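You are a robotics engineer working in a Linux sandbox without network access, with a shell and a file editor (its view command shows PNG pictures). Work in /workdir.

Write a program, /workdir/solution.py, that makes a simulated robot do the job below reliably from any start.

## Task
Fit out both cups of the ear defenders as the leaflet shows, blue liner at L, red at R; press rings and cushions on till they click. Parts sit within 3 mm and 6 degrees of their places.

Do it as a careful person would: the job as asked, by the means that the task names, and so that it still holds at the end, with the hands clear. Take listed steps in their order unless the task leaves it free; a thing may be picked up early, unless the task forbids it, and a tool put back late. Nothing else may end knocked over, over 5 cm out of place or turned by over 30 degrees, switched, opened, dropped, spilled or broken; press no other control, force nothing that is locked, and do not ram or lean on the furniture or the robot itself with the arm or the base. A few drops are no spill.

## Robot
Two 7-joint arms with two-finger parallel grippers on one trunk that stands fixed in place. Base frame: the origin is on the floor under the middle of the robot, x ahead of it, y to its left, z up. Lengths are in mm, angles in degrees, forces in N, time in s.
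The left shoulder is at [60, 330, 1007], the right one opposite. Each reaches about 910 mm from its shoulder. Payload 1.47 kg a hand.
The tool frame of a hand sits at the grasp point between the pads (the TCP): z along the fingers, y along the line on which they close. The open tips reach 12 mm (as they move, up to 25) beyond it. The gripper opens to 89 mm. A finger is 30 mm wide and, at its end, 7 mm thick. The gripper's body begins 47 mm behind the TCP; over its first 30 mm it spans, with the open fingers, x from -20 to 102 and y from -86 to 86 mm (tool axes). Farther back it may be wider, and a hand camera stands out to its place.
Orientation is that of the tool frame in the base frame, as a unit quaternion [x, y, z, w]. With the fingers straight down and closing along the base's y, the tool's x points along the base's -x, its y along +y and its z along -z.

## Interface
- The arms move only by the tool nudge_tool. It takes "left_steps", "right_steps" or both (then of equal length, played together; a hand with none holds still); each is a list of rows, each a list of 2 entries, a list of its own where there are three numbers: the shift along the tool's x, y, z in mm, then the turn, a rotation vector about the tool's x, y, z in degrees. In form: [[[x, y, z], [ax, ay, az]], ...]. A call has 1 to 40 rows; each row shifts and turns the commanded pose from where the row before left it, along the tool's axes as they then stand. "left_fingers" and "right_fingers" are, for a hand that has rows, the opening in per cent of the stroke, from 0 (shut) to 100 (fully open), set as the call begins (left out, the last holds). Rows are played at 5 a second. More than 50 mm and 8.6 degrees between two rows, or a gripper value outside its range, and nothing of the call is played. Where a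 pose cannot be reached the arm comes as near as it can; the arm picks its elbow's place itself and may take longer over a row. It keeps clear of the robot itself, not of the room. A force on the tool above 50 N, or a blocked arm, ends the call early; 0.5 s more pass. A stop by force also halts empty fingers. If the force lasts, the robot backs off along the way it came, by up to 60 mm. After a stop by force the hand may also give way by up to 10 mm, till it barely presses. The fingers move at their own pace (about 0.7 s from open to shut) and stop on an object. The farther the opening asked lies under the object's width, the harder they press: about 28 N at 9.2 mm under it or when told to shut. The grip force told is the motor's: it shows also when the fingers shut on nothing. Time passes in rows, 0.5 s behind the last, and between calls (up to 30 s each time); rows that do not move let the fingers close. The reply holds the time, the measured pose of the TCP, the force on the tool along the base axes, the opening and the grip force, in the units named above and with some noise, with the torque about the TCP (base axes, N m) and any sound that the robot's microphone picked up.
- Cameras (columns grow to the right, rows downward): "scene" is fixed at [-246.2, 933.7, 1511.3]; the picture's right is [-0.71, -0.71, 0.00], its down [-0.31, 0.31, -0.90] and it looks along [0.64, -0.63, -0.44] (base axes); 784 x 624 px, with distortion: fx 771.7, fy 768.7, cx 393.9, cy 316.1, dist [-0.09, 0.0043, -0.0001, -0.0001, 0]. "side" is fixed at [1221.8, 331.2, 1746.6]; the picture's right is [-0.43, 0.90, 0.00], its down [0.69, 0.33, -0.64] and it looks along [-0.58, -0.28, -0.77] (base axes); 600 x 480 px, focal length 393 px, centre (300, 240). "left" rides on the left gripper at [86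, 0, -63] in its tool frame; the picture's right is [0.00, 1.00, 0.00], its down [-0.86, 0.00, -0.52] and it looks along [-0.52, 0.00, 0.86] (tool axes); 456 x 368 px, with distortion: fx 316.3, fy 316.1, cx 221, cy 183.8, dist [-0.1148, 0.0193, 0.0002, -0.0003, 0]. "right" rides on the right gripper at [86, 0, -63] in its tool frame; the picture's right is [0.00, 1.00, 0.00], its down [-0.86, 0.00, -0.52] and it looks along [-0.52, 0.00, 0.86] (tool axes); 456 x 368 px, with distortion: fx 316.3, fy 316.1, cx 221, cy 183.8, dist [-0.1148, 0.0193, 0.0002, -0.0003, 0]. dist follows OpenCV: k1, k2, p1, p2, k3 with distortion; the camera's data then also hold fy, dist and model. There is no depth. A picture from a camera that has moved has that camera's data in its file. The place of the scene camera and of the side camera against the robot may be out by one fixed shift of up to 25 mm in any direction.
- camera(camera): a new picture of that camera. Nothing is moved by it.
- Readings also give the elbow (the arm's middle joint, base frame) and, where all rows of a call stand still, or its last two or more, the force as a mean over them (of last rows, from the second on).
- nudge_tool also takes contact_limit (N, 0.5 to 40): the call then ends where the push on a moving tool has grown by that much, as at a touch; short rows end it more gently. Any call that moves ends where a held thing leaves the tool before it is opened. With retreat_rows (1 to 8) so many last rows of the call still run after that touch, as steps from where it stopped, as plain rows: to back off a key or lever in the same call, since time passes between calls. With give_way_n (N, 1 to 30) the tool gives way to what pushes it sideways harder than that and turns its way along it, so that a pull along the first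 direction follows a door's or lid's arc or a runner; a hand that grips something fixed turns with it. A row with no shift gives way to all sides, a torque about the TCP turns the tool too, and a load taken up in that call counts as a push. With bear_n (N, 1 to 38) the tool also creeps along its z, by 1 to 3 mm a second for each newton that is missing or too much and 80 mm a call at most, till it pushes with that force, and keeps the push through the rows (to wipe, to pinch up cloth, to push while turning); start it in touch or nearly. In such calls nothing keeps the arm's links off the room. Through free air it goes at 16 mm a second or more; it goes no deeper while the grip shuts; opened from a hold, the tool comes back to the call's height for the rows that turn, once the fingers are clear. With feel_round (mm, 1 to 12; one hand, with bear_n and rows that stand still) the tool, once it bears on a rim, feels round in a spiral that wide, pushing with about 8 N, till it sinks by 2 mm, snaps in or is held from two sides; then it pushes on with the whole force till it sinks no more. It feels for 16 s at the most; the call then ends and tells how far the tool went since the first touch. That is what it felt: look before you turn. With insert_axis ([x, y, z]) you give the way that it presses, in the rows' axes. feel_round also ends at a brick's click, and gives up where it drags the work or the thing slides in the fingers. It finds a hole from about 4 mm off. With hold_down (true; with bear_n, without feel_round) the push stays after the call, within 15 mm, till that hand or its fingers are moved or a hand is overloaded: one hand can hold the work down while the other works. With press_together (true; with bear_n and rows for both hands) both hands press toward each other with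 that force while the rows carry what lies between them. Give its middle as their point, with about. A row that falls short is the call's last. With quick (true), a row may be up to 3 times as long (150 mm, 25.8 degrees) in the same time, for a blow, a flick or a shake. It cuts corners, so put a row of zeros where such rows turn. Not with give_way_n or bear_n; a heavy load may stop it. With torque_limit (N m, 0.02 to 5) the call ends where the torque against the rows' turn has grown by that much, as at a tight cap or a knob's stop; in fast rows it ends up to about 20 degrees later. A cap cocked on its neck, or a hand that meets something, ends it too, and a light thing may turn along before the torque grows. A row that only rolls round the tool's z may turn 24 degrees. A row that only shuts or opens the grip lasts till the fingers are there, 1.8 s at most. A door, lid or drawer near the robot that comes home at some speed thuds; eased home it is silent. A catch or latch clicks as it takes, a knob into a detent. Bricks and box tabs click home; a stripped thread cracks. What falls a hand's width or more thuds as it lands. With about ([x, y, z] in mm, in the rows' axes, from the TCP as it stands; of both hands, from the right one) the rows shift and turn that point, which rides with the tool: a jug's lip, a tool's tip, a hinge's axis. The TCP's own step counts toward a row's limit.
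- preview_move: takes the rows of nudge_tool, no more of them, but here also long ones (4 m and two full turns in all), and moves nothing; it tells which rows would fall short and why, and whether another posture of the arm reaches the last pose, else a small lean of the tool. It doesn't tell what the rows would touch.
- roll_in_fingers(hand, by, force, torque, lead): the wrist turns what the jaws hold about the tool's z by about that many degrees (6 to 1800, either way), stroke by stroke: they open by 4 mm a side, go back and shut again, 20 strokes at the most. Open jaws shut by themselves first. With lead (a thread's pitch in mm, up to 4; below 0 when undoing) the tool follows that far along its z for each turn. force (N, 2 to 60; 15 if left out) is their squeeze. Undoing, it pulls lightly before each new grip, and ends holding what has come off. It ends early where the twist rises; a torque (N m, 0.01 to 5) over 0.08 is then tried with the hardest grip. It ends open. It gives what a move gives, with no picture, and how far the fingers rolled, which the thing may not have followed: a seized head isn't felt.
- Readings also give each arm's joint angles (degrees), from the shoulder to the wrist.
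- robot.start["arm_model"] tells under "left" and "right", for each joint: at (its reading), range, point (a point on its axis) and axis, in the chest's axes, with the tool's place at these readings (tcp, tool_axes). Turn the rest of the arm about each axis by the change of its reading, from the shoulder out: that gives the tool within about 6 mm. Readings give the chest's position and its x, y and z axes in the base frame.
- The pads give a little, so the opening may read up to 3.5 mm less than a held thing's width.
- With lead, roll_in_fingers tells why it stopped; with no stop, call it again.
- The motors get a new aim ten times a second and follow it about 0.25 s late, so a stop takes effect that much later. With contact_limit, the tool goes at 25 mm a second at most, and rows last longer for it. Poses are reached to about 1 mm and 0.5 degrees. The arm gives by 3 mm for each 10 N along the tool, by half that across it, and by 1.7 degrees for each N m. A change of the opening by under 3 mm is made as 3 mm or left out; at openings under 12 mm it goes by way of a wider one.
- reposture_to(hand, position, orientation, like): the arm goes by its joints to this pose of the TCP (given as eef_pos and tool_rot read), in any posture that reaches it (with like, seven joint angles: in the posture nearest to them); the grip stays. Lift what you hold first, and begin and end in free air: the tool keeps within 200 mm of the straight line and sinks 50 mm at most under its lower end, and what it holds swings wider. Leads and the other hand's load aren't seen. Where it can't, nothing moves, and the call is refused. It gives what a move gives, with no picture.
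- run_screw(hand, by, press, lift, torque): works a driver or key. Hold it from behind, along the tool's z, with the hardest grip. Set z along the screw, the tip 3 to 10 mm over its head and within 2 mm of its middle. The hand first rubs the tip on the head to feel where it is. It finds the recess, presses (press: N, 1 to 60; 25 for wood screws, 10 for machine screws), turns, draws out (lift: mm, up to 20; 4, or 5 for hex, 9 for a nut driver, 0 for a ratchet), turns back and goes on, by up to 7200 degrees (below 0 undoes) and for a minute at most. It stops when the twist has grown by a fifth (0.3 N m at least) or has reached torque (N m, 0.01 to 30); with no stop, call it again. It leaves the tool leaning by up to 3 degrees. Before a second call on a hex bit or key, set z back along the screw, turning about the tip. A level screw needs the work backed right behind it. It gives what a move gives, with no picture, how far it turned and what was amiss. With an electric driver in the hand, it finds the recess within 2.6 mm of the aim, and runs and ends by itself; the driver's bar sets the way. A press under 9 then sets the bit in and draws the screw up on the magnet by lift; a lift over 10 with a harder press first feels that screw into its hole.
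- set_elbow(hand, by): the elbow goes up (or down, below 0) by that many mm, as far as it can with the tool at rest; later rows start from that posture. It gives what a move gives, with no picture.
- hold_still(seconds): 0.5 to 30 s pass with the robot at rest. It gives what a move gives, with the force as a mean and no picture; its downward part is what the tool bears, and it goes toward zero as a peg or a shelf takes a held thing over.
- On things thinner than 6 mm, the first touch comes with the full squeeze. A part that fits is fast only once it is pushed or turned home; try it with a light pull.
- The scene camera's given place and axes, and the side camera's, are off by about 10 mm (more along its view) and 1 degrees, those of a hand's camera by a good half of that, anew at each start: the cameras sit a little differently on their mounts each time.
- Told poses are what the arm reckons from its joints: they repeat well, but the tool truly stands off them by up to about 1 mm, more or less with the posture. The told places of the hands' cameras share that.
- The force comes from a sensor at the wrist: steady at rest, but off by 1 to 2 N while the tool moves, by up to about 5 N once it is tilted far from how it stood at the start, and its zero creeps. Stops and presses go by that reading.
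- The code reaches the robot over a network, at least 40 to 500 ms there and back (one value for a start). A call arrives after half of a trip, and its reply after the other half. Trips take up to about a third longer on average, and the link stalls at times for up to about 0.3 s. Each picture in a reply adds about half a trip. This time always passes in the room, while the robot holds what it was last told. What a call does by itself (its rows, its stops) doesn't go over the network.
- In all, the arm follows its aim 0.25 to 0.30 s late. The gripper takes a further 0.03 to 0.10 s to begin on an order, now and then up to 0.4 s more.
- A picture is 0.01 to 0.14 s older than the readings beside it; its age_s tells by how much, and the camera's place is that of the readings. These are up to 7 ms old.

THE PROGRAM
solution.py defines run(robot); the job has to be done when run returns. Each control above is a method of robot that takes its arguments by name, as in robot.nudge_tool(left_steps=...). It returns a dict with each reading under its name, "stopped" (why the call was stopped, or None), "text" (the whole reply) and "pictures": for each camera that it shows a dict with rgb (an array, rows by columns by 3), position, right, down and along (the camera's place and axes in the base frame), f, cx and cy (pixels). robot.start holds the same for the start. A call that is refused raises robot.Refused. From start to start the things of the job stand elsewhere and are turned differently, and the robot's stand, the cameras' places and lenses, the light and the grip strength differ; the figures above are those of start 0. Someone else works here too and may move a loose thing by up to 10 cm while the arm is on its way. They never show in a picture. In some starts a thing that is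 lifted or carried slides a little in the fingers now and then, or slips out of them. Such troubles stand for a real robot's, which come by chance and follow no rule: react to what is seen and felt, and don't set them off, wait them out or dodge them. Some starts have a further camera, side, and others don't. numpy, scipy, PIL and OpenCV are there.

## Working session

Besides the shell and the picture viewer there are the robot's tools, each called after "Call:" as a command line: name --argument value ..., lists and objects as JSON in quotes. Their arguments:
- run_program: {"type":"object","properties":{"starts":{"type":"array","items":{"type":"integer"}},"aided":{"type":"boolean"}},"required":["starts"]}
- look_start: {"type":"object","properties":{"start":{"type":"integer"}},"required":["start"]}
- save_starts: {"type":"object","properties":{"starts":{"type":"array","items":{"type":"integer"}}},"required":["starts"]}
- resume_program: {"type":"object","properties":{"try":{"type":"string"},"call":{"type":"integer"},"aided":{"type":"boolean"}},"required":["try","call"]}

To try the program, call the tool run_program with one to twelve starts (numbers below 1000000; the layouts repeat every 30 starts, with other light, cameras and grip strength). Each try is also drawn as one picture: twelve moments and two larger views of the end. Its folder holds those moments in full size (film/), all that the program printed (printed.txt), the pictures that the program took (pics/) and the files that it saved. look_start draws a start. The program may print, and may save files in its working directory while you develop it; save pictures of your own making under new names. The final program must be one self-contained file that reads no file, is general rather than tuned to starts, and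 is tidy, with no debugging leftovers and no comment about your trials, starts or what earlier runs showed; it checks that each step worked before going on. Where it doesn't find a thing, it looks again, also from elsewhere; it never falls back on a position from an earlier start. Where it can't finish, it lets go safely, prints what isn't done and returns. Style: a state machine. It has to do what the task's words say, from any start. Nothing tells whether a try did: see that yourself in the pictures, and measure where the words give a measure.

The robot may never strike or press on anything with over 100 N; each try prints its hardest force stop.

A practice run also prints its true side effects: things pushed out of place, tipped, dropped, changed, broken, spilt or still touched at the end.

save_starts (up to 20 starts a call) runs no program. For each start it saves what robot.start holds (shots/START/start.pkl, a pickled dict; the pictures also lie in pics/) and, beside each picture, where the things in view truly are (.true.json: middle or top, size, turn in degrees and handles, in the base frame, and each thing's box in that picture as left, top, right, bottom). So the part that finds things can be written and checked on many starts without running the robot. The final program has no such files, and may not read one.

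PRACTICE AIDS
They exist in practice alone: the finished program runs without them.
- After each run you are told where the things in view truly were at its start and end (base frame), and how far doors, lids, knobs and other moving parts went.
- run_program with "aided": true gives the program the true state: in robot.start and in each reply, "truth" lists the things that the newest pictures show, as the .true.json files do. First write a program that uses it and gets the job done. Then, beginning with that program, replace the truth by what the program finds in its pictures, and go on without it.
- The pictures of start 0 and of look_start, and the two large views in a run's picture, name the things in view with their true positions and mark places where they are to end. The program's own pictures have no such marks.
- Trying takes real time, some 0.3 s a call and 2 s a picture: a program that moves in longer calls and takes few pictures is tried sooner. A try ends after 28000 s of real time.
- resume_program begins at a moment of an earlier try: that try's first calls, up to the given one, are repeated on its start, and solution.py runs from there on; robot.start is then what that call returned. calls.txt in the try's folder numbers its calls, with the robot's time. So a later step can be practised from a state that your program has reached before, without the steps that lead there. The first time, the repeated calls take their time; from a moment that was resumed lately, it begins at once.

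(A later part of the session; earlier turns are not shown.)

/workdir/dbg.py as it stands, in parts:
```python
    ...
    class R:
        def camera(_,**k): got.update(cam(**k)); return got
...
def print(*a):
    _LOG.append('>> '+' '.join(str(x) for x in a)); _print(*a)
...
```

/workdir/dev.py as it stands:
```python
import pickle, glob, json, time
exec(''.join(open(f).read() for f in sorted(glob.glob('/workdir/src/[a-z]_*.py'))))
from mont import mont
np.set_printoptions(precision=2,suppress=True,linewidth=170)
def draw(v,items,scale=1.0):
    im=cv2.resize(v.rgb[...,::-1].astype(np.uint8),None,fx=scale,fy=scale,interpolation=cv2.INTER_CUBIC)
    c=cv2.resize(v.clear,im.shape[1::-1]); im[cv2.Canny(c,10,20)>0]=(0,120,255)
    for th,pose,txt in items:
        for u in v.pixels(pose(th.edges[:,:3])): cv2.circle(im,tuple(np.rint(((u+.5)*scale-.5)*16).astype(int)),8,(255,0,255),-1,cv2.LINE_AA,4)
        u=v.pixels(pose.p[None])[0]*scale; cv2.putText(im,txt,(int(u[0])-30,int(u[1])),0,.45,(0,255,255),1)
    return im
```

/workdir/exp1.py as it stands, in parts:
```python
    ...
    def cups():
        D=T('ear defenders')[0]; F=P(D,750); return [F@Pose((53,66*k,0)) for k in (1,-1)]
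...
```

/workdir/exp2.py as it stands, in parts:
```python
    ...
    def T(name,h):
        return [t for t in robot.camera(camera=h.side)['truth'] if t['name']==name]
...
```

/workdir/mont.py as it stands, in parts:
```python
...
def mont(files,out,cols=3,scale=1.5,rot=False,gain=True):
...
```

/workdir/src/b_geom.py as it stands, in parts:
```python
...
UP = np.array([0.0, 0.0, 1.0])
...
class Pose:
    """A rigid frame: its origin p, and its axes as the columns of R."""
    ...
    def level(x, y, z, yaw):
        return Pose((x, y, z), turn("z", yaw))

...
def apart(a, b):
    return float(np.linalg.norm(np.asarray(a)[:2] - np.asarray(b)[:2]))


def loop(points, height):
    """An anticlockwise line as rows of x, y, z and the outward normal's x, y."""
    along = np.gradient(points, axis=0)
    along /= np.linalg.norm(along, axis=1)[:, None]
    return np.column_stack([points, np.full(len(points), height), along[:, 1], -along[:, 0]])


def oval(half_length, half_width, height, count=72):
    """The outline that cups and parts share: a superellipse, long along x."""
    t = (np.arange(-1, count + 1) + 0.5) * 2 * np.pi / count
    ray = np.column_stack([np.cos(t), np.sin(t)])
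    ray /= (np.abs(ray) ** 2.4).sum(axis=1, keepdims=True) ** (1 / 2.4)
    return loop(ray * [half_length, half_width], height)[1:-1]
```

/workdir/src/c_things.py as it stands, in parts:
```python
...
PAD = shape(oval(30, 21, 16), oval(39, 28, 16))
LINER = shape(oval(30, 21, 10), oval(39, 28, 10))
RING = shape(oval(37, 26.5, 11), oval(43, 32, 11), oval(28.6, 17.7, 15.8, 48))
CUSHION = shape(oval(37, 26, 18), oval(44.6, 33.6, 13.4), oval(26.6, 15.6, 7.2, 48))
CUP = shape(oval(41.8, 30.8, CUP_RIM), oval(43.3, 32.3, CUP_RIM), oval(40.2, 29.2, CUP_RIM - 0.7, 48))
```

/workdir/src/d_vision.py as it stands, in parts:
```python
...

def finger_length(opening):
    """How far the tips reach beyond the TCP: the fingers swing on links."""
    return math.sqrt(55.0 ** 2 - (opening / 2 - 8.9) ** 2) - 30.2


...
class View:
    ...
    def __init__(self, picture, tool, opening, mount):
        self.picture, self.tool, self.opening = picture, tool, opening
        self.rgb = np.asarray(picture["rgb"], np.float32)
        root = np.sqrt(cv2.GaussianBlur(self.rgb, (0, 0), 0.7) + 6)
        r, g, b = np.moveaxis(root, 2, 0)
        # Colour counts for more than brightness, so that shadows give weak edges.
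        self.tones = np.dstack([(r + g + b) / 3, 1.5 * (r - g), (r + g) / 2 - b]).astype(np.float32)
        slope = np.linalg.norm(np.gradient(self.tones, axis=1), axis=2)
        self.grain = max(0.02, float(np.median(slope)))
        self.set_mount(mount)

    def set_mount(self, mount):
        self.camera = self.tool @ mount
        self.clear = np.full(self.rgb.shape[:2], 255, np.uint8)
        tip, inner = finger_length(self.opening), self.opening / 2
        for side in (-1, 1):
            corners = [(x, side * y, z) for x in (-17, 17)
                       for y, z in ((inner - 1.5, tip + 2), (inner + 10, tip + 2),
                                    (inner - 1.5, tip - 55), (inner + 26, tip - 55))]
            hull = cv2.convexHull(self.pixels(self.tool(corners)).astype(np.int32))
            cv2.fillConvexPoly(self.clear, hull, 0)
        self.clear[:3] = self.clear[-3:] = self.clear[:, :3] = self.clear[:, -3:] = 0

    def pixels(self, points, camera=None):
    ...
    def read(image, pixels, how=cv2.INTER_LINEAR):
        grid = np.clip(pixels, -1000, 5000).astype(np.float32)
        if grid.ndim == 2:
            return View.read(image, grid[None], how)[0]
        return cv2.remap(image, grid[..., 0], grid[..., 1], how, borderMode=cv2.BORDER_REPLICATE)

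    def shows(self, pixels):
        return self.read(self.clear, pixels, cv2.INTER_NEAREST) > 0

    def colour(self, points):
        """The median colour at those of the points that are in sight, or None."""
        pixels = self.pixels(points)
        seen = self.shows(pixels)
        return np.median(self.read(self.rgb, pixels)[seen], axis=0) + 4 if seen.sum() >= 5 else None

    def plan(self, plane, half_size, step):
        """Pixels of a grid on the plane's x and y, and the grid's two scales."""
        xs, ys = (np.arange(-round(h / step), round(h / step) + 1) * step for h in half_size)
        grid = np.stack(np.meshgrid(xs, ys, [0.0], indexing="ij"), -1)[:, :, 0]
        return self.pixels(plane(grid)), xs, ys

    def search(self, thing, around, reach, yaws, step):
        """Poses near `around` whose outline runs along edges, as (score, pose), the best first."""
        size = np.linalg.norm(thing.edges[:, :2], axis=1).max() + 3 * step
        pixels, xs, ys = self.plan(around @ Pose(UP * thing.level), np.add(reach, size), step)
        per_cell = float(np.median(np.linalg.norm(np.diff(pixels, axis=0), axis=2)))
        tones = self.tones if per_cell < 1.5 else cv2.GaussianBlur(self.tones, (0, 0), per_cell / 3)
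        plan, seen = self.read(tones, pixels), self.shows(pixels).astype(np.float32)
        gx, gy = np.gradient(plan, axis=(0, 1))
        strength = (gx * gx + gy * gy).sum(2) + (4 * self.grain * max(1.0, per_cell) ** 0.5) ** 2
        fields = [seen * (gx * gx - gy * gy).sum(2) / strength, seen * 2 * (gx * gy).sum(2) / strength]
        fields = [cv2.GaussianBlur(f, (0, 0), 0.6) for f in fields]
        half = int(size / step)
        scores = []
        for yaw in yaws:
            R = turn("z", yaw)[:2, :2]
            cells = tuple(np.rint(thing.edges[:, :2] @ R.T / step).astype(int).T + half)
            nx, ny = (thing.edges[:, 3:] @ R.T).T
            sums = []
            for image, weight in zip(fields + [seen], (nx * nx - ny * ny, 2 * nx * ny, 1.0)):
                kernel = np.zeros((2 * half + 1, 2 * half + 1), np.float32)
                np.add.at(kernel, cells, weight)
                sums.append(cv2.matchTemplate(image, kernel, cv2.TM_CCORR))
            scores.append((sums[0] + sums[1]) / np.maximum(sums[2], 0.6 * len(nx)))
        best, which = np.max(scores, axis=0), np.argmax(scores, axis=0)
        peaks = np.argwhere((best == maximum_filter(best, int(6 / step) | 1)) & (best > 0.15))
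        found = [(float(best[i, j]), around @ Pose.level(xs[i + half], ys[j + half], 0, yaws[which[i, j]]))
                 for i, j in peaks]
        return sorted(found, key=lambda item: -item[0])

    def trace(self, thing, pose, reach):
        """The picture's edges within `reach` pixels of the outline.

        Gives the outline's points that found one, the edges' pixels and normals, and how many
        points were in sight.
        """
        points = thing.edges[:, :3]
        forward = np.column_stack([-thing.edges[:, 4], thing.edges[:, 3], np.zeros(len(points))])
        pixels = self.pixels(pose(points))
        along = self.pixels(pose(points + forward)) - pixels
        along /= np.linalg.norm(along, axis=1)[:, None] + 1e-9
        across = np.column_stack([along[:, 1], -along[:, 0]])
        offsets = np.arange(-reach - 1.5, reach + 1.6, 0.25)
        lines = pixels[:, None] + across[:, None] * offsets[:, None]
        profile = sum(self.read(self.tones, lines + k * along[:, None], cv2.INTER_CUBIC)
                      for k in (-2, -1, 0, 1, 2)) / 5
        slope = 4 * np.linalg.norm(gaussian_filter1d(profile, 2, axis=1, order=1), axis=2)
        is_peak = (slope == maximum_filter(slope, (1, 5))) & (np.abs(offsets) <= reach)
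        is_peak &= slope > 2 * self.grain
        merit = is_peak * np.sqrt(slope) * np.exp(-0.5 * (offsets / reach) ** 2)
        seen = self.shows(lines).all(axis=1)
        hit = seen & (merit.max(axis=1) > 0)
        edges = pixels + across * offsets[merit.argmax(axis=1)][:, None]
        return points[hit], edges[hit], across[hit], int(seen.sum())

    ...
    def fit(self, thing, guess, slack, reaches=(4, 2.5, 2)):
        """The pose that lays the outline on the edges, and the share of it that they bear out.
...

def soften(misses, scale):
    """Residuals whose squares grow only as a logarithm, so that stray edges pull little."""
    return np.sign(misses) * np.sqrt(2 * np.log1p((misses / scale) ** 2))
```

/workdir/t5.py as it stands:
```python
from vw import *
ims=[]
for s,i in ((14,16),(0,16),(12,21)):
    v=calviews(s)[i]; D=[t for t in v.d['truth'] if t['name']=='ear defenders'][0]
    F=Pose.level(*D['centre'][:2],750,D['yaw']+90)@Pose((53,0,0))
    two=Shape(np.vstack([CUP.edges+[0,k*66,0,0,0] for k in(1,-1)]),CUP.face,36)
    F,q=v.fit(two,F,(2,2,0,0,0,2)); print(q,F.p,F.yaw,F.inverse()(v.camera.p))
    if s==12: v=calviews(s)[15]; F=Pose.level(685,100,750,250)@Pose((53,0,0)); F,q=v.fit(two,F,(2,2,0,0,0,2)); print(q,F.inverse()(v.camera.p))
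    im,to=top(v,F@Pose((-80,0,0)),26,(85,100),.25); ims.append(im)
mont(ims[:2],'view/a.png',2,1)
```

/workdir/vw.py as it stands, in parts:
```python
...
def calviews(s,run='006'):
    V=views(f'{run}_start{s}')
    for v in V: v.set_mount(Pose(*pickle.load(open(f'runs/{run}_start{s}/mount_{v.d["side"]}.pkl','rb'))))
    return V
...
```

View /workdir/view/a.png

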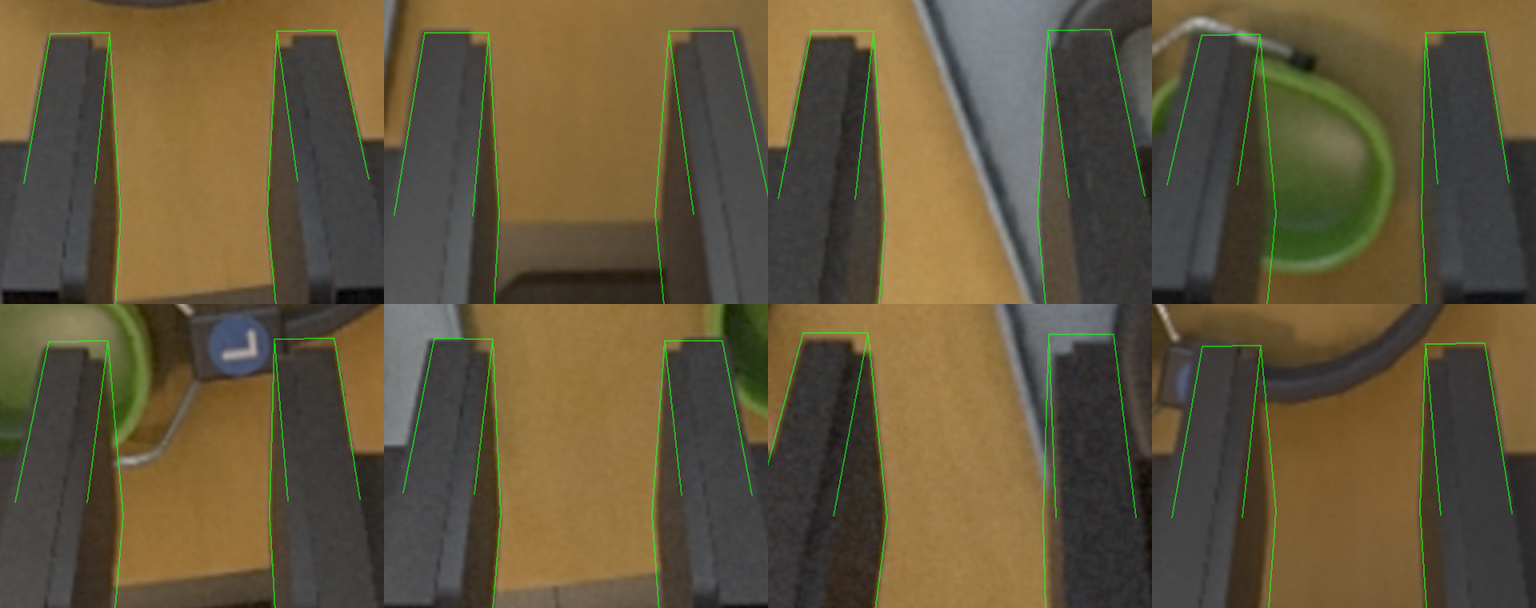

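```bash
cd /workdir && sed -i 's/((14,16),(0,16),(12,21))/((14,16),(0,16))/; s/^    im,to=top.*/    im,to=top(v,F@Pose((-80,0,0)),26,(85,100),.25); ims.append(im)/' t5.py && python3 t5.py
```

```text
0.8333333333333334 [708.74 -18.47 750.  ] 88.94064970985093 [-51.75   0.05 235.56]
0.9503105590062112 [811.24 -67.88 750.  ] 8.213446369251447 [-103.37  -34.15  251.9 ]
```

View /workdir/view/a.png

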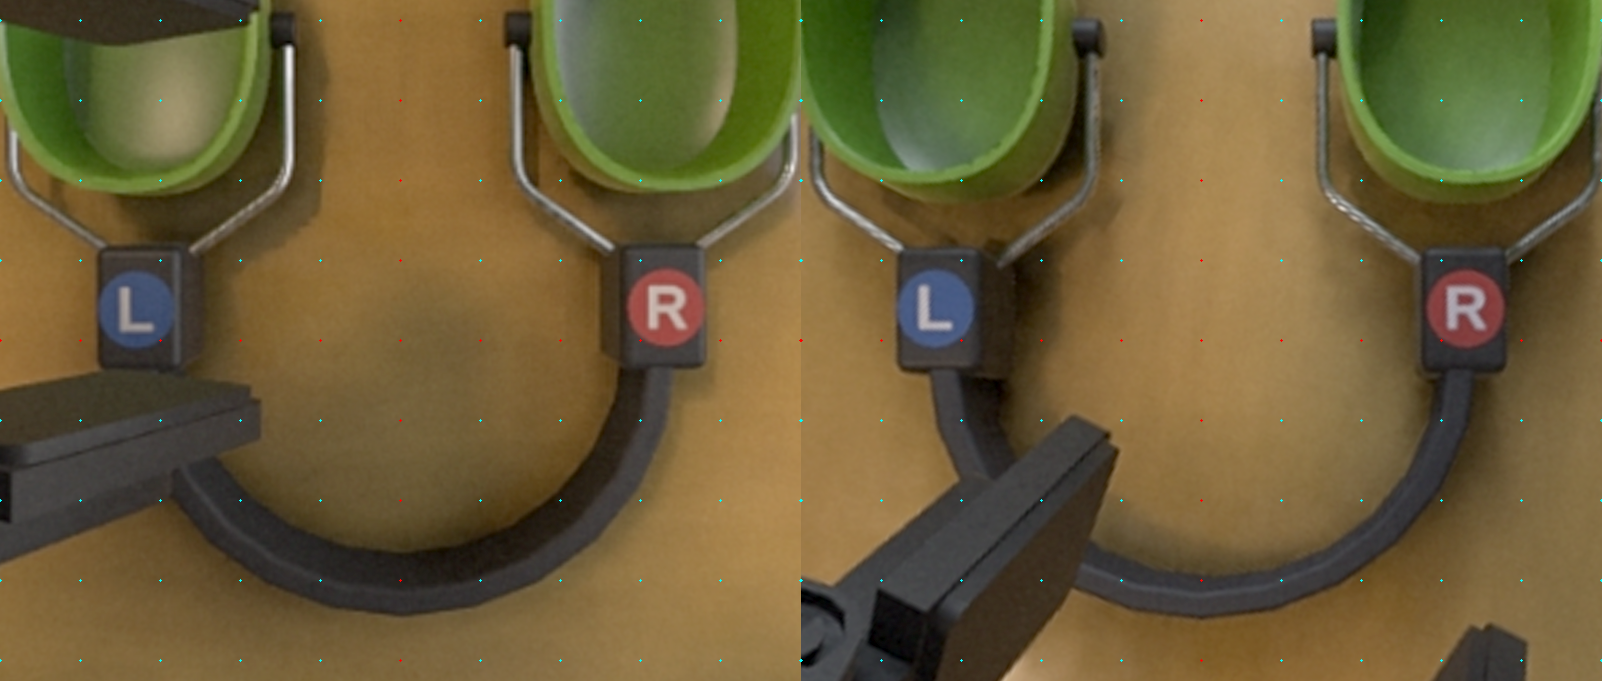

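```bash
cd /workdir && cat > t5.py <<'E'
from vw import *
from collections import defaultdict
SH={'damper pad':PAD,'cup liner':LINER,'clamp ring':RING,'ear cushion':CUSHION}
st=defaultdict(list)
for s in (0,12,14,22):
    V=calviews(s); tabs=[]
    for v in V:
        l=np.log(v.rgb+4); u,w=l[...,0]-l[...,1],l[...,2]-l[...,1]
        m=(u>.1)&(u<.7)&(w<-.3)&(v.clear>0); tab=np.median(l[m],0); tabs.append(np.exp(tab).round().astype(int).tolist())
        items=[]
        for t in v.d['truth']:
            P=Pose.level(*t['centre'][:2],754,t['yaw']+90)
            if t['name'] in SH: items.append((t['name'],P(SH[t['name']].face)))
            if t['name'] in('foam tray','cushion tray'): items.append(('tray',P([(x,0,0) for x in range(-80,80,10)])))
            if t['name']=='ear defenders':
                F=P@Pose((53,0,-4))
                for k in(1,-1): items+=[('cup',F(CUP.face+[0,66*k,0])),(f'tag{k}',F(oval(8,8,26)[:,:3]*[.93,.93,1]+[-72,66*k,0]))]
        for n,pts in items:
            if v.shows(v.pixels(pts)).mean()<.7: continue
            c=np.log(v.colour(pts))-tab
            if n=='cup liner': n+=' red' if c[0]-c[2]>-.5 else ' blue'
            st[n].append([c[0]-c[1],c[2]-c[1],c.mean()])
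    print(s,tabs[0:8:2],tabs[8:16:2])
for n,a in st.items():
    a=np.array(a); print(f'{n:16}',len(a),np.median(a,0),np.percentile(a,1,0),np.percentile(a,99,0))
E
python3 t5.py
```

```text
Traceback (most recent call last):
  File "/workdir/t5.py", line 12, in <module>
    P=Pose.level(*t['centre'][:2],754,t['yaw']+90)
                                      ~^^^^^^^
KeyError: 'yaw'
```

```bash
cd /workdir && sed -i "s/754,t\['yaw'\]+90)/754,t.get('yaw',0)+90)/" t5.py && python3 t5.py
```

```text
0 [[119, 87, 43], [87, 62, 30], [104, 74, 35], [85, 63, 30]] [[130, 91, 42], [120, 84, 37], [98, 68, 32], [114, 79, 35]]
12 [[116, 85, 40], [101, 80, 39], [115, 81, 40], [104, 78, 36]] [[121, 89, 43], [109, 79, 37], [105, 75, 36], [108, 77, 34]]
14 [[102, 72, 34], [99, 71, 33], [98, 68, 31], [92, 67, 32]] [[135, 98, 46], [107, 78, 38], [102, 72, 34], [111, 80, 37]]
22 [[91, 64, 28], [89, 62, 29], [80, 58, 27], [90, 63, 28]] [[124, 88, 42], [121, 86, 40], [130, 89, 41], [116, 79, 36]]
tag1             22 [-0.58  1.16 -0.15] [-0.79  1.01 -0.6 ] [-0.4   1.36  0.13]
cup              27 [-0.55 -0.25 -0.13] [-0.71 -0.43 -0.55] [-0.36 -0.1   0.09]
tag-1            23 [ 0.58  0.64 -0.22] [ 0.43  0.52 -0.53] [0.69 0.74 0.4 ]
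clamp ring       58 [-0.21  0.63  0.49] [-0.29  0.55 -0.11] [-0.11  0.76  0.83]
ear cushion      61 [-0.21  0.65 -0.88] [-0.28  0.54 -1.45] [-0.11  0.74 -0.32]
tray             64 [-0.38  0.78  0.32] [-0.49  0.7  -0.31] [-0.3   0.94  0.52]
damper pad       52 [-0.26  0.72 -0.16] [-0.37  0.62 -0.4 ] [-0.19  0.91  0.04]
cup liner blue   30 [-0.78  1.32 -0.53] [-0.92  1.15 -0.85] [-0.64  1.41 -0.25]
cup liner red    29 [ 0.85  0.56 -0.49] [ 0.76  0.48 -0.97] [ 0.88  0.75 -0.3 ]
```

```bash
cd /workdir && mkdir -p old && cp -r src old/src1 && cat > src/a_head.py <<'E'
"""Fit out a pair of ear defenders: damper pads, liners, clamp rings, cushions.

The class Job is the state machine: each of its states is a method that gives the next one.
Lengths are in mm, angles in degrees, forces in N; places are in the robot's base frame.
"""
import itertools
import math
from collections import Counter
from dataclasses import dataclass

import cv2
import numpy as np
from scipy import ndimage
from scipy.optimize import least_squares
from scipy.spatial.transform import Rotation

E
python3 - <<'E'
s=open('/workdir/src/b_geom.py').read()
i=s.index('def oval(')
s=s[:i]+'''def oval(half_length, half_width, height, count=72, power=2.4):
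    """The outline that cups and parts share: a superellipse, long along x."""
    t = (np.arange(-1, count + 1) + 0.5) * 2 * np.pi / count
    ray = np.column_stack([np.cos(t), np.sin(t)])
    ray /= (np.abs(ray) ** power).sum(axis=1, keepdims=True) ** (1 / power)
    return loop(ray * [half_length, half_width], height)[1:-1]


def arc(radius, height, first=0.0, last=360.0, count=24):
    t = np.radians(np.linspace(first, last, count))
    return loop(radius * np.column_stack([np.cos(t), np.sin(t)]), height)


def moved(outline, x, y, z=0.0):
    return outline + [x, y, z, 0, 0]


class Room:
    """How far places on the table are from the nearest of some areas and lines."""

    CORNER, SIZE = np.array([300.0, -800.0]), (900, 1600)

    def __init__(self, areas, lines=()):
        free = np.ones(self.SIZE, np.uint8)
        for area in areas:
            cv2.fillPoly(free, [self.cells(area)[:, ::-1]], 0)
        for line in lines:
            cv2.polylines(free, [self.cells(line)[:, ::-1]], True, 0, 5)
        self.distance = cv2.distanceTransform(free, cv2.DIST_L2, 5)

    def cells(self, points):
        return np.clip(np.rint(points[..., :2] - self.CORNER), 0, np.subtract(self.SIZE, 1)).astype(np.int32)

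    def __call__(self, points):
        cells = self.cells(points)
        return self.distance[cells[..., 0], cells[..., 1]]


'''
open('/workdir/src/b_geom.py','w').write(s)
E
cat > src/c_things.py <<'E'
# ---------------------------------------------------------------- the things of the job

TABLE = 750.0                    # height of the table's top; the heights below are over it
TRAY_FLOOR, TRAY_RIM = 4.0, 11.0
CUP_RIM, BAND_TOP = 36.0, 26.0
HIGHEST = 59.0                   # a finished cup

# The defenders' frame has its origin in their middle and its x from the band toward the cups.
CUP_X, CUP_Y, TAG_X, BAND_X, BAND_RADIUS = 40.0, 66.0, -32.0, -41.0, 63.5

# Colours against the table's wood, as logarithms: red to green, blue to green, brightness.
TAG_COLOURS = {"L": (-0.6, 1.15, -0.2), "R": (0.6, 0.63, -0.2)}
TRAY_COLOUR = (-0.38, 0.78, 0.25)


@dataclass(frozen=True, eq=False)
class Shape:
    """Edges that a thing shows from above, in its own frame (origin in the middle of its foot)."""
    edges: np.ndarray
    face: np.ndarray             # points on its upper face, where its colour is read
    level: float                 # height of its main edge


def shape(face, *outlines):
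    return Shape(np.vstack(outlines), face[:, :3], float(outlines[0][0, 2]))


@dataclass(frozen=True, eq=False)
class Kind:
    """A kind of part, and how it is handled."""
    name: str
    shape: Shape
    colour: tuple
    size: tuple                  # length, width, height
    seat: float                  # height of its foot when it is home
    hold: float                  # height of the finger tips over its foot in the grip
    squeeze: float               # how far the opening asked lies under its width
    clicks: bool = False         # it has a hole, and is pressed on beside that

    @property
    def outline(self):
        return oval(self.size[0] / 2, self.size[1] / 2, self.size[2], 36)[:, :3]


def foam(height):
    return shape(oval(30, 21, height), oval(39, 28, height))


PAD = Kind("damper pad", foam(16), (-0.26, 0.72, -0.2), (78, 56, 16), 4, 5, 14)
BLUE_LINER = Kind("blue liner", foam(10), (-0.78, 1.3, -0.55), (78, 56, 10), 20, 2.5, 11)
RED_LINER = Kind("red liner", foam(10), (0.83, 0.58, -0.55), (78, 56, 10), 20, 2.5, 11)
RING = Kind("clamp ring", shape(oval(37, 26.5, 11), oval(43, 32, 11), oval(28.6, 17.7, 15.8, 48)),
            (-0.21, 0.63, 0.45), (86, 64, 15.5), 30.2, 3, 10, clicks=True)
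CUSHION = Kind("cushion", shape(oval(37, 26, 18), oval(44.6, 33.6, 13.4), oval(26.6, 15.6, 7.2, 48)),
               (-0.21, 0.65, -0.9), (90, 68, 18), 41, 4, 12, clicks=True)
KINDS = (PAD, BLUE_LINER, RED_LINER, RING, CUSHION)

# The leaflet's steps, in its order.
STEPS = ((PAD, "L"), (PAD, "R"), (BLUE_LINER, "L"), (RED_LINER, "R"),
         (RING, "L"), (RING, "R"), (CUSHION, "L"), (CUSHION, "R"))

CUP = shape(oval(41.8, 30.8, CUP_RIM), oval(43.3, 32.3, CUP_RIM), oval(40.2, 29.2, CUP_RIM - 0.7, 48))
TRAY = shape(oval(98, 98, TRAY_FLOOR, power=20), oval(110, 110, TRAY_RIM - 1, 120, power=20))
TAG = arc(7.5, BAND_TOP)[:, :3]


def cup_top(kind):
    """What a cup shows from above when that kind of part was the last to go in."""
    if kind is None or not kind.clicks:
        return CUP
    return Shape(moved(kind.shape.edges, 0, 0, kind.seat), kind.shape.face + UP * kind.seat,
                 kind.shape.level + kind.seat)


def defenders_shape(tops):
    """tops tells the cups' shapes by their side: 1 (toward the frame's y) or -1."""
    outlines = [moved(arc(BAND_RADIUS + out, BAND_TOP, 98, 262, 40), BAND_X, 0) for out in (4.5, -4.5)]
    for side, top in tops.items():
        outlines += [moved(top.edges, CUP_X, side * CUP_Y), moved(arc(9.5, BAND_TOP), TAG_X, side * CUP_Y)]
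    return Shape(np.vstack(outlines), np.empty((0, 3)), CUP_RIM)


def defenders_areas():
    """The areas that the defenders cover, as outlines at their heights."""
    band = np.vstack([arc(BAND_RADIUS + 5, BAND_TOP, 90, 270, 16), arc(BAND_RADIUS - 5, BAND_TOP, 270, 90, 10)])
    yoke = np.array([(5, 41), (-17, 41), (-38, 38), (-56, 12), (-88, 12)], float)
    yoke = loop(np.vstack([yoke, yoke[::-1] * [1, -1]]), BAND_TOP)
    areas = [moved(band, BAND_X, 0)]
    for side in (1, -1):
        areas += [moved(outline, CUP_X, side * CUP_Y) for outline in (yoke, oval(44, 33, CUP_RIM, 20))]
    return [area[:, :3] for area in areas]


E
python3 - <<'E'
s=open('/workdir/src/d_vision.py').read()
s=s.replace("maximum_filter(","ndimage.maximum_filter(").replace("gaussian_filter1d(","ndimage.gaussian_filter1d(")
s=s.replace('''        self.set_mount(mount)

    def set_mount''','''        logs = np.log(self.rgb + 4)
        r, g, b = np.moveaxis(logs, 2, 0)
        self.tints = np.dstack([r - g, b - g, logs.mean(axis=2)])
        wood = (r - b > 0.55) & (r - g > -0.05) & (r - g < 0.7)
        self.tints -= np.median(self.tints[wood], axis=0) if wood.sum() > 500 else WOOD
        self.set_mount(mount)

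    def set_mount''')
s=s.replace('''            hull = cv2.convexHull(self.pixels(self.tool(corners)).astype(np.int32))
            cv2.fillConvexPoly(self.clear, hull, 0)
        self.clear[:3] = self.clear[-3:] = self.clear[:, :3] = self.clear[:, -3:] = 0
''','''            self.hide(self.tool(corners))
        self.clear[:3] = self.clear[-3:] = self.clear[:, :3] = self.clear[:, -3:] = 0

    def hide(self, points):
        """Leave out of account what lies behind these points."""
        cv2.fillConvexPoly(self.clear, cv2.convexHull(self.pixels(points).astype(np.int32)), 0)
''')
a=s.index('    def colour(self'); b=s.index('    def plan(')
s=s[:a]+'''    def share_in_sight(self, points):
        return float(self.shows(self.pixels(points)).mean())

    def has_colour(self, points, colour):
        pixels = self.pixels(points)
        tints = self.read(self.tints, pixels)[self.shows(pixels)]
        return len(tints) >= 5 and np.linalg.norm((np.median(tints, axis=0) - colour) / COLOUR_SPREAD) < 1

    def ground(self, height):
        """The level frame, at that height over the table, in the middle of the picture, and the
        reach of the picture from there."""
        along = self.camera.R[:, 2]
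        distance = (TABLE + height - self.camera.p[2]) / along[2]
        return Pose.level(*(self.camera.p + distance * along), self.tool.yaw), (0.6 * distance, 0.7 * distance)

'''+s[b:]
a=s.index('def soften(')
s=s[:a].rstrip('\n')+'''

    def find(self, thing, colour, planes, reach, yaws, step, slack, tries=8):
        """Things of that shape and colour near one of the planes, as (merit, pose), the best first."""
        guesses = [guess for plane in planes for guess in self.search(thing, plane, reach, yaws, step)[:40]]
        guesses = [pose for score, pose in sorted(guesses, key=lambda item: -item[0])
                   if score > 0.22 and (colour is None or self.has_colour(pose(thing.face), colour))]
        fits = [self.fit(thing, guess, slack) for guess in guesses[:tries]]
        found = []
        for pose, share in sorted(fits, key=lambda item: -item[1]):
            if share > BORNE_OUT and all(apart(pose.p, other.p) > 30 for _, other in found):
                found.append((share, pose))
        return found

    def parts(self, heights=(2,), slack=(3, 3, 3, 2, 2, 5)):
        """All parts that lie flat in the picture, as (kind, pose)."""
        grounds = [self.ground(height) for height in heights]
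        planes, reach = [plane for plane, _ in grounds], grounds[0][1]
        found = [(share, kind, pose) for kind in KINDS for share, pose in
                 self.find(kind.shape, kind.colour, planes, reach, range(-90, 90, 6), max(1.0, reach[0] / 150), slack)]
        parts = []
        for _, kind, pose in sorted(found, key=lambda item: -item[0]):
            if all(apart(pose.p, other.p) > 30 for _, other in parts):
                parts.append((kind, pose))
        return parts

    def trays(self):
        plane, reach = self.ground(0)
        return [pose for _, pose in self.find(TRAY, TRAY_COLOUR, [plane], reach, range(-45, 45, 2), 2.0, LEVEL, 3)]


'''+s[a:]
s=s.replace('''def finger_length''','''WOOD = np.array([0.33, -0.75, 4.25])     # the table's usual tint, for pictures that show none of it
COLOUR_SPREAD = (0.35, 0.4, 0.9)
BORNE_OUT = 0.6                  # the least share of an outline that has to lie on edges
LEVEL = (3, 3, 0, 0, 0, 3)       # the freedoms of a thing that lies flat at a known height


def finger_length''',1)
open('/workdir/src/d_vision.py','w').write(s)
E
cat > t6.py <<'E'
from vw import *
NM={'damper pad':(PAD,),'cup liner':(BLUE_LINER,RED_LINER),'clamp ring':(RING,),'ear cushion':(CUSHION,)}
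for s in (0,12,14,22):
    V=calviews(s)
    for i in (0,4,7,8,12,15):
        v=V[i]; t0=time.time(); P=v.parts(); t1=time.time()-t0; out=[]; used=set()
        for t in v.d['truth']:
            if t['name'] in NM:
                k=NM[t['name']][0]; T=Pose.level(*t['centre'][:2],754,t['yaw']+90); vis=v.share_in_sight(T(k.outline))
                m=[(j,p) for j,(kk,p) in enumerate(P) if kk in NM[t['name']] and apart(p.p,T.p)<10]
                if m: used.add(m[0][0]); p=m[0][1]; out.append(f"{t['name'].split()[1][:3]} {apart(p.p,T.p):.1f},{p.p[2]-754:.1f},t{p.tilt:.0f}")
                elif vis>.7: out.append(f"MISS {t['name']} {vis:.1f}")
        out+=[f'FALSE {k.name} {p.p.round()}' for j,(k,p) in enumerate(P) if j not in used]
        if i in(0,7,8,15):
            out+=[f'tray {p.p[:2].round(1)} {p.yaw:.1f}' for p in v.trays()]
        print(s,i,f'{t1:.1f}s',' | '.join(out))
    print([(t['centre'],t['yaw']) for v in (V[0],V[8]) for t in v.d['truth'] if t['name'] in('foam tray','cushion tray')])
E
python3 t6.py
```

```text
0 0 1.0s rin 0.5,0.6,t1 | cus 0.5,-0.4,t3 | rin 0.4,0.2,t0 | cus 0.7,-1.0,t7 | FALSE damper pad [ 882. -445.  755.] | FALSE damper pad [ 872. -317.  751.] | tray [ 723.2 -365.1] -0.1 | tray [ 671.3 -365. ] -0.1
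0 4 0.8s rin 1.5,0.8,t1 | cus 0.8,0.0,t1 | rin 0.6,0.9,t1 | cus 0.9,-0.6,t2
0 7 0.9s lin 2.9,-1.7,t5 | pad 1.4,-1.5,t1 | rin 1.4,1.2,t1 | cus 2.2,-1.8,t5
0 8 1.0s pad 1.6,2.2,t2 | lin 1.2,-3.9,t4 | pad 1.5,-1.3,t2 | lin 0.3,-6.1,t3 | tray [711.5 199.3] -11.2
0 12 0.8s pad 1.0,0.6,t1 | lin 1.5,-1.1,t2 | pad 1.5,-0.2,t1 | lin 0.5,-1.7,t1
0 15 1.0s pad 1.7,0.5,t1 | lin 0.4,-2.5,t1 | pad 0.7,0.9,t1 | lin 2.8,-4.9,t3 | tray [712.6 198.2] -11.1
[([698.0, -365.0, 755.0], -90.0), ([712.0, 198.0, 755.0], -101.0), ([712.0, 198.0, 755.0], -101.0), ([698.0, -365.0, 755.0], -90.0)]
12 0 0.9s rin 1.0,0.0,t2 | cus 0.3,1.5,t4 | rin 1.2,-0.3,t1 | cus 1.1,-2.2,t4 | FALSE clamp ring [ 879. -374.  753.] | FALSE clamp ring [ 880. -463.  751.] | tray [ 647.  -173.6] 2.2
12 4 0.8s rin 0.5,0.8,t1 | cus 0.6,-0.2,t1 | rin 1.3,0.7,t1 | cus 0.7,-1.0,t2
12 7 1.0s rin 0.3,0.0,t1 | cus 1.8,-3.5,t4 | rin 0.7,0.1,t0 | cus 1.1,-1.2,t7 | tray [ 647.3 -174.5] 2.0
12 8 0.9s pad 1.4,0.8,t1 | lin 2.8,-3.7,t0 | pad 1.8,-0.7,t2 | lin 2.5,-1.4,t1 | FALSE damper pad [852. 370. 752.] | FALSE damper pad [844. 477. 753.] | tray [667.1 404.5] -0.2
12 12 0.9s pad 1.8,0.5,t1 | lin 1.9,-0.5,t2 | pad 0.8,1.3,t5 | lin 2.8,-1.3,t2
12 15 1.0s rin 3.6,3.4,t1 | cus 4.3,-1.4,t4 | rin 7.4,4.1,t3 | cus 7.4,-1.5,t3 | tray [ 644.5 -171.9] 1.5
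[([647.0, -174.0, 755.0], -88.0), ([666.0, 404.0, 755.0], -89.0), ([666.0, 404.0, 755.0], -89.0), ([647.0, -174.0, 755.0], -88.0)]
14 0 1.0s rin 0.7,1.3,t1 | cus 0.1,-0.5,t3 | rin 1.0,0.8,t1 | cus 0.7,-1.5,t6 | FALSE damper pad [ 881. -446.  754.] | tray [ 701.2 -350.9] 3.7
14 4 0.9s rin 1.1,1.0,t1 | cus 0.3,-0.1,t0 | rin 0.9,1.2,t1 | cus 0.9,-1.0,t2
14 7 1.0s lin 7.8,1.4,t5 | rin 1.7,0.5,t0 | cus 2.7,-2.9,t4 | FALSE damper pad [783. 133. 747.]
14 8 0.9s pad 2.2,2.6,t3 | lin 0.8,-3.5,t2 | pad 1.5,-0.5,t1 | lin 1.7,-5.6,t1 | tray [702.9 220.5] 6.6
14 12 0.8s pad 1.6,0.7,t1 | lin 1.0,-1.6,t1 | pad 1.8,0.4,t1 | lin 0.7,-1.6,t1
14 15 0.9s pad 4.1,0.1,t1 | lin 3.2,-4.0,t2 | pad 2.5,0.2,t1 | lin 5.2,-4.3,t3 | FALSE damper pad [894. 174. 752.] | FALSE damper pad [897. 213. 752.] | tray [699.4 221.6] 6.5 | tray [694.4 258.9] 7.2
[([701.0, -351.0, 755.0], -86.0), ([702.0, 221.0, 755.0], -84.0), ([702.0, 221.0, 755.0], -84.0), ([701.0, -351.0, 755.0], -86.0)]
22 0 1.0s rin 0.6,-0.7,t4 | cus 1.2,0.2,t3 | rin 0.6,0.2,t2 | cus 0.5,-3.4,t4 | FALSE clamp ring [ 879. -527.  751.] | FALSE clamp ring [ 877. -439.  752.] | tray [ 651.5 -182.8] 0.6
22 4 0.8s rin 1.3,1.9,t1 | cus 0.5,-0.2,t1 | rin 0.5,1.3,t1 | cus 0.5,-1.0,t2
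22 7 1.0s rin 0.2,0.5,t2 | cus 1.9,-4.1,t7 | rin 0.4,-0.5,t1 | cus 0.6,-2.1,t8 | FALSE damper pad [ 823. -170.  745.] | tray [ 650.6 -182.4] 0.2
22 8 1.0s pad 1.4,-0.1,t1 | lin 0.8,-4.2,t1 | pad 1.5,-1.2,t0 | lin 1.8,-5.2,t1 | FALSE damper pad [854. 319. 750.] | tray [682.2 355.6] -0.9
22 12 0.9s pad 2.4,0.6,t1 | lin 0.5,-0.3,t1 | pad 2.9,-0.1,t1 | lin 0.8,-1.5,t1
22 15 1.0s rin 4.1,5.3,t3 | cus 5.1,-0.6,t4 | FALSE damper pad [738. 293. 753.] | FALSE damper pad [ 695. -215.  761.] | tray [ 644.5 -181.1] 0.2
[([650.0, -183.0, 755.0], -89.0), ([681.0, 357.0, 755.0], -90.0), ([681.0, 357.0, 755.0], -90.0), ([650.0, -183.0, 755.0], -89.0)]
```

```bash
cd /workdir && cat > t6.py <<'E'
from vw import *
from collections import defaultdict
NM={'damper pad':(PAD,),'cup liner':(BLUE_LINER,RED_LINER),'clamp ring':(RING,),'ear cushion':(CUSHION,)}
st=defaultdict(list); ims=[]
for s in (0,12,14,22):
    V=calviews(s)
    for i in (0,1,2,4,6,7,8,9,10,12,14,15):
        v=V[i]; plane,reach=v.ground(2); items=[]
        for k in KINDS:
            for score,g in v.search(k.shape,plane,reach,range(-90,90,6),max(1,reach[0]/150))[:40]:
                if score<.22 or not v.has_colour(g(k.shape.face),k.colour): continue
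                p,q=v.fit(k.shape,g,(3,3,3,2,2,5))
                ok=any(t['name'] in NM and k in NM[t['name']] and apart(t['centre'],p.p)<9 for t in v.d['truth'])
                near=any(t['name'] in NM and k in NM[t['name']] and apart(t['centre'],p.p)<30 for t in v.d['truth'])
                if near and not ok: continue
                pts=np.vstack([k.shape.face,k.shape.face*[.85,.85,1]]) if not k.clicks else k.shape.face
                px=v.pixels(p(pts)); tt=v.read(v.tints,px)[v.shows(px)]
                if len(tt)<5: continue
                even=np.mean(np.linalg.norm((tt-k.colour)/COLOUR_SPREAD,axis=1)<1)
                st[k.name,ok].append((score,q,even,v.share_in_sight(p(k.outline))))
                if not ok and q>.6: items.append((k.shape,p,f'{q:.2f}'))
        if items: ims.append(draw(v,items))
for key in sorted(st):
    a=np.array(st[key]); b=a[a[:,3]>.8] if key[1] else a
    print(key,len(a),[np.percentile(b[:,j],(0,10,50) if key[1] else (50,95,100)).round(2).tolist() for j in range(3)])
mont(ims[:8],'view/a.png',4,.85)
E
python3 t6.py
```

```text
('blue liner', False) 2 [[0.29, 0.32, 0.32], [0.33, 0.36, 0.36], [0.5, 0.5, 0.5]]
('blue liner', True) 25 [[0.44, 0.8, 0.9], [0.47, 0.93, 1.0], [0.99, 0.99, 1.0]]
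('clamp ring', False) 462 [[0.28, 0.39, 0.56], [0.37, 0.55, 0.72], [0.78, 1.0, 1.0]]
('clamp ring', True) 59 [[0.26, 0.37, 0.73], [0.37, 0.43, 0.99], [0.51, 0.98, 1.0]]
('cushion', False) 218 [[0.28, 0.4, 0.51], [0.37, 0.54, 0.74], [0.63, 1.0, 1.0]]
('cushion', True) 62 [[0.23, 0.37, 0.54], [0.35, 0.53, 0.86], [0.62, 0.84, 1.0]]
('damper pad', False) 1019 [[0.39, 0.57, 0.68], [0.5, 0.71, 0.95], [0.84, 1.0, 1.0]]
('damper pad', True) 54 [[0.34, 0.4, 0.57], [0.39, 0.63, 0.97], [0.99, 1.0, 1.0]]
('red liner', False) 1 [[0.25, 0.25, 0.25], [0.44, 0.44, 0.44], [0.57, 0.57, 0.57]]
('red liner', True) 22 [[0.95, 0.96, 0.97], [0.99, 1.0, 1.0], [1.0, 1.0, 1.0]]
```

View /workdir/view/a.png

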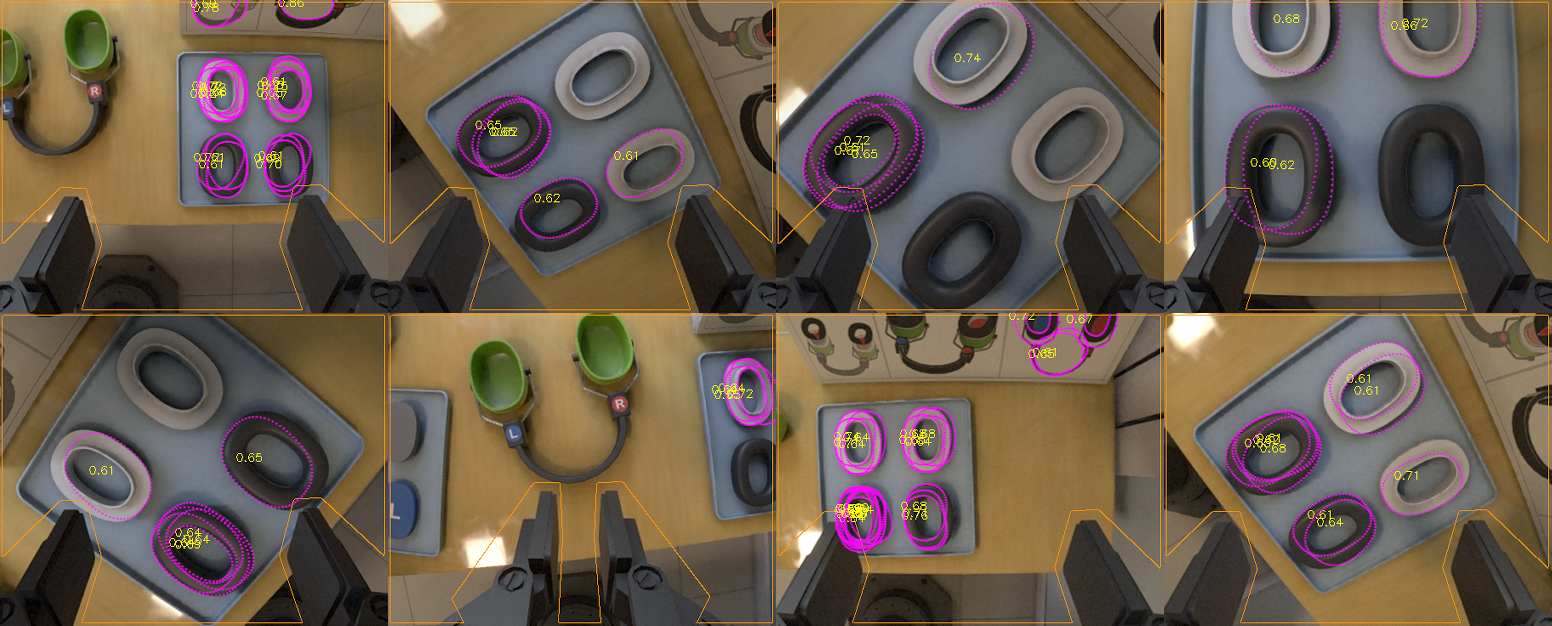

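```bash
cd /workdir && python3 - <<'E'
s=open('src/c_things.py').read()
s=s.replace('''def shape(face, *outlines):
    return Shape(np.vstack(outlines), face[:, :3], float(outlines[0][0, 2]))
''','''def shape(outlines, face):
    return Shape(np.vstack(outlines), np.vstack(face)[:, :3], float(outlines[0][0, 2]))
''')
a=s.index('def foam('); b=s.index('KINDS =')
s=s[:a]+'''PAD_SHAPE = shape([oval(39, 28, 16)], [oval(35, 24, 16, 24), oval(25, 16, 16, 24), oval(12, 7, 16, 24)])
LINER_SHAPE = shape([oval(39, 28, 10)], [oval(35, 24, 10, 36), oval(27, 19, 10, 36)])
RING_SHAPE = shape([oval(43, 32, 11), oval(28.6, 17.7, 15.8, 48)], [oval(39, 28, 11, 36), oval(36, 25, 11, 36)])
CUSHION_SHAPE = shape([oval(44.6, 33.6, 13.4), oval(26.6, 15.6, 7.2, 48)], [oval(40, 29, 17, 36), oval(33, 22, 17, 36)])

PAD = Kind("damper pad", PAD_SHAPE, (-0.26, 0.72, -0.2), (78, 56, 16), 4, 5, 14)
BLUE_LINER = Kind("blue liner", LINER_SHAPE, (-0.78, 1.3, -0.55), (78, 56, 10), 20, 2.5, 11)
RED_LINER = Kind("red liner", LINER_SHAPE, (0.83, 0.58, -0.55), (78, 56, 10), 20, 2.5, 11)
RING = Kind("clamp ring", RING_SHAPE, (-0.21, 0.63, 0.45), (86, 64, 15.5), 30.2, 3, 10, clicks=True)
CUSHION = Kind("cushion", CUSHION_SHAPE, (-0.21, 0.65, -0.9), (90, 68, 18), 41, 4, 12, clicks=True)
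'''+s[b:]
s=s.replace("CUP = shape(oval(41.8, 30.8, CUP_RIM), oval(43.3, 32.3, CUP_RIM), oval(40.2, 29.2, CUP_RIM - 0.7, 48))","CUP = shape([oval(43.3, 32.3, CUP_RIM), oval(40.2, 29.2, CUP_RIM - 0.7, 48)], [oval(41.8, 30.8, CUP_RIM)])")
s=s.replace("TRAY = shape(oval(98, 98, TRAY_FLOOR, power=20), oval(110, 110, TRAY_RIM - 1, 120, power=20))","TRAY = shape([oval(110, 110, TRAY_RIM - 1, 120, power=20)], [oval(100, 100, TRAY_FLOOR, power=20)])")
open('src/c_things.py','w').write(s)
E
cat > t6.py <<'E'
from vw import *
from collections import defaultdict
NM={'damper pad':(PAD,),'cup liner':(BLUE_LINER,RED_LINER),'clamp ring':(RING,),'ear cushion':(CUSHION,)}
st=defaultdict(list); ims=[]
for s in (0,12,14,22):
    V=calviews(s)
    for i in (0,1,2,4,6,7,8,9,10,12,14,15):
        v=V[i]; plane,reach=v.ground(2); items=[]; best={}
        for k in KINDS:
            for score,g in v.search(k.shape,plane,reach,range(-90,90,6),max(1,reach[0]/150))[:40]:
                if score<.22 or not v.has_colour(g(k.shape.face),k.colour): continue
                p,q=v.fit(k.shape,g,(3,3,3,2,2,5))
                if q<.55: continue
                ok=[tuple(t['centre']) for t in v.d['truth'] if t['name'] in NM and k in NM[t['name']] and apart(t['centre'],p.p)<30]
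                px=v.pixels(p(k.shape.face)); tt=v.read(v.tints,px)[v.shows(px)]
                if len(tt)<5: continue
                even=np.mean(np.linalg.norm((tt-np.median(tt,0))/(.25,.3,.5),axis=1)<1)
                e=k.shape.edges; nn=np.c_[e[:,3:],0*e[:,0]]
                a,b=(v.pixels(p(e[:,:3]+nn*d)) for d in(-2.5,2.5)); m=v.shows(a)&v.shows(b)
                con=np.mean(np.linalg.norm((v.read(v.tints,a)-v.read(v.tints,b))[m]/(.15,.15,.15),axis=1)>1)
                r=(score,q,even,con,v.share_in_sight(p(k.outline)))
                if ok:
                    if q>best.get(ok[0],(k,(0,0)))[1][1]: best[ok[0]]=(k,r)
                else:
                    st[k.name,False].append(r)
                    if q*even*con>.35: items.append((k.shape,p,f'{q:.2f} {even:.1f} {con:.1f}'))
        for k,r in best.values(): st[k.name,True].append(r)
        if items: ims.append(draw(v,items))
for key in sorted(st):
    a=np.array(st[key]); b=a[a[:,4]>.7] if key[1] else a; b=np.c_[b[:,:4],b[:,1]*b[:,2]*b[:,3]]
    print(key,len(a),[np.percentile(b[:,j],(0,10,50) if key[1] else (50,95,100)).round(2).tolist() for j in range(5)])
mont(ims[:8],'view/a.png',4,.85)
E
python3 t6.py
```

```text
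('blue liner', True) 24 [[0.79, 0.82, 0.9], [0.92, 0.93, 1.0], [0.91, 0.97, 1.0], [1.0, 1.0, 1.0], [0.9, 0.93, 0.99]]
('clamp ring', False) 24 [[0.44, 0.56, 0.64], [0.6, 0.72, 0.72], [0.85, 1.0, 1.0], [0.85, 0.96, 0.97], [0.42, 0.62, 0.65]]
('clamp ring', True) 49 [[0.6, 0.64, 0.75], [0.85, 0.92, 1.0], [0.96, 1.0, 1.0], [0.96, 0.98, 1.0], [0.82, 0.91, 0.99]]
('cushion', False) 11 [[0.4, 0.51, 0.51], [0.6, 0.72, 0.74], [0.62, 1.0, 1.0], [0.8, 0.94, 0.96], [0.24, 0.67, 0.67]]
('cushion', True) 49 [[0.41, 0.44, 0.56], [0.74, 0.8, 0.87], [0.78, 0.84, 0.92], [0.9, 0.93, 0.98], [0.6, 0.65, 0.78]]
('damper pad', False) 387 [[0.49, 0.62, 0.68], [0.61, 0.76, 0.95], [0.68, 1.0, 1.0], [0.85, 0.97, 1.0], [0.34, 0.52, 0.9]]
('damper pad', True) 46 [[0.34, 0.41, 0.59], [0.88, 0.93, 0.97], [1.0, 1.0, 1.0], [0.43, 0.6, 0.77], [0.39, 0.55, 0.74]]
('red liner', True) 22 [[0.95, 0.96, 0.97], [0.99, 1.0, 1.0], [0.86, 0.88, 1.0], [1.0, 1.0, 1.0], [0.86, 0.88, 1.0]]
```

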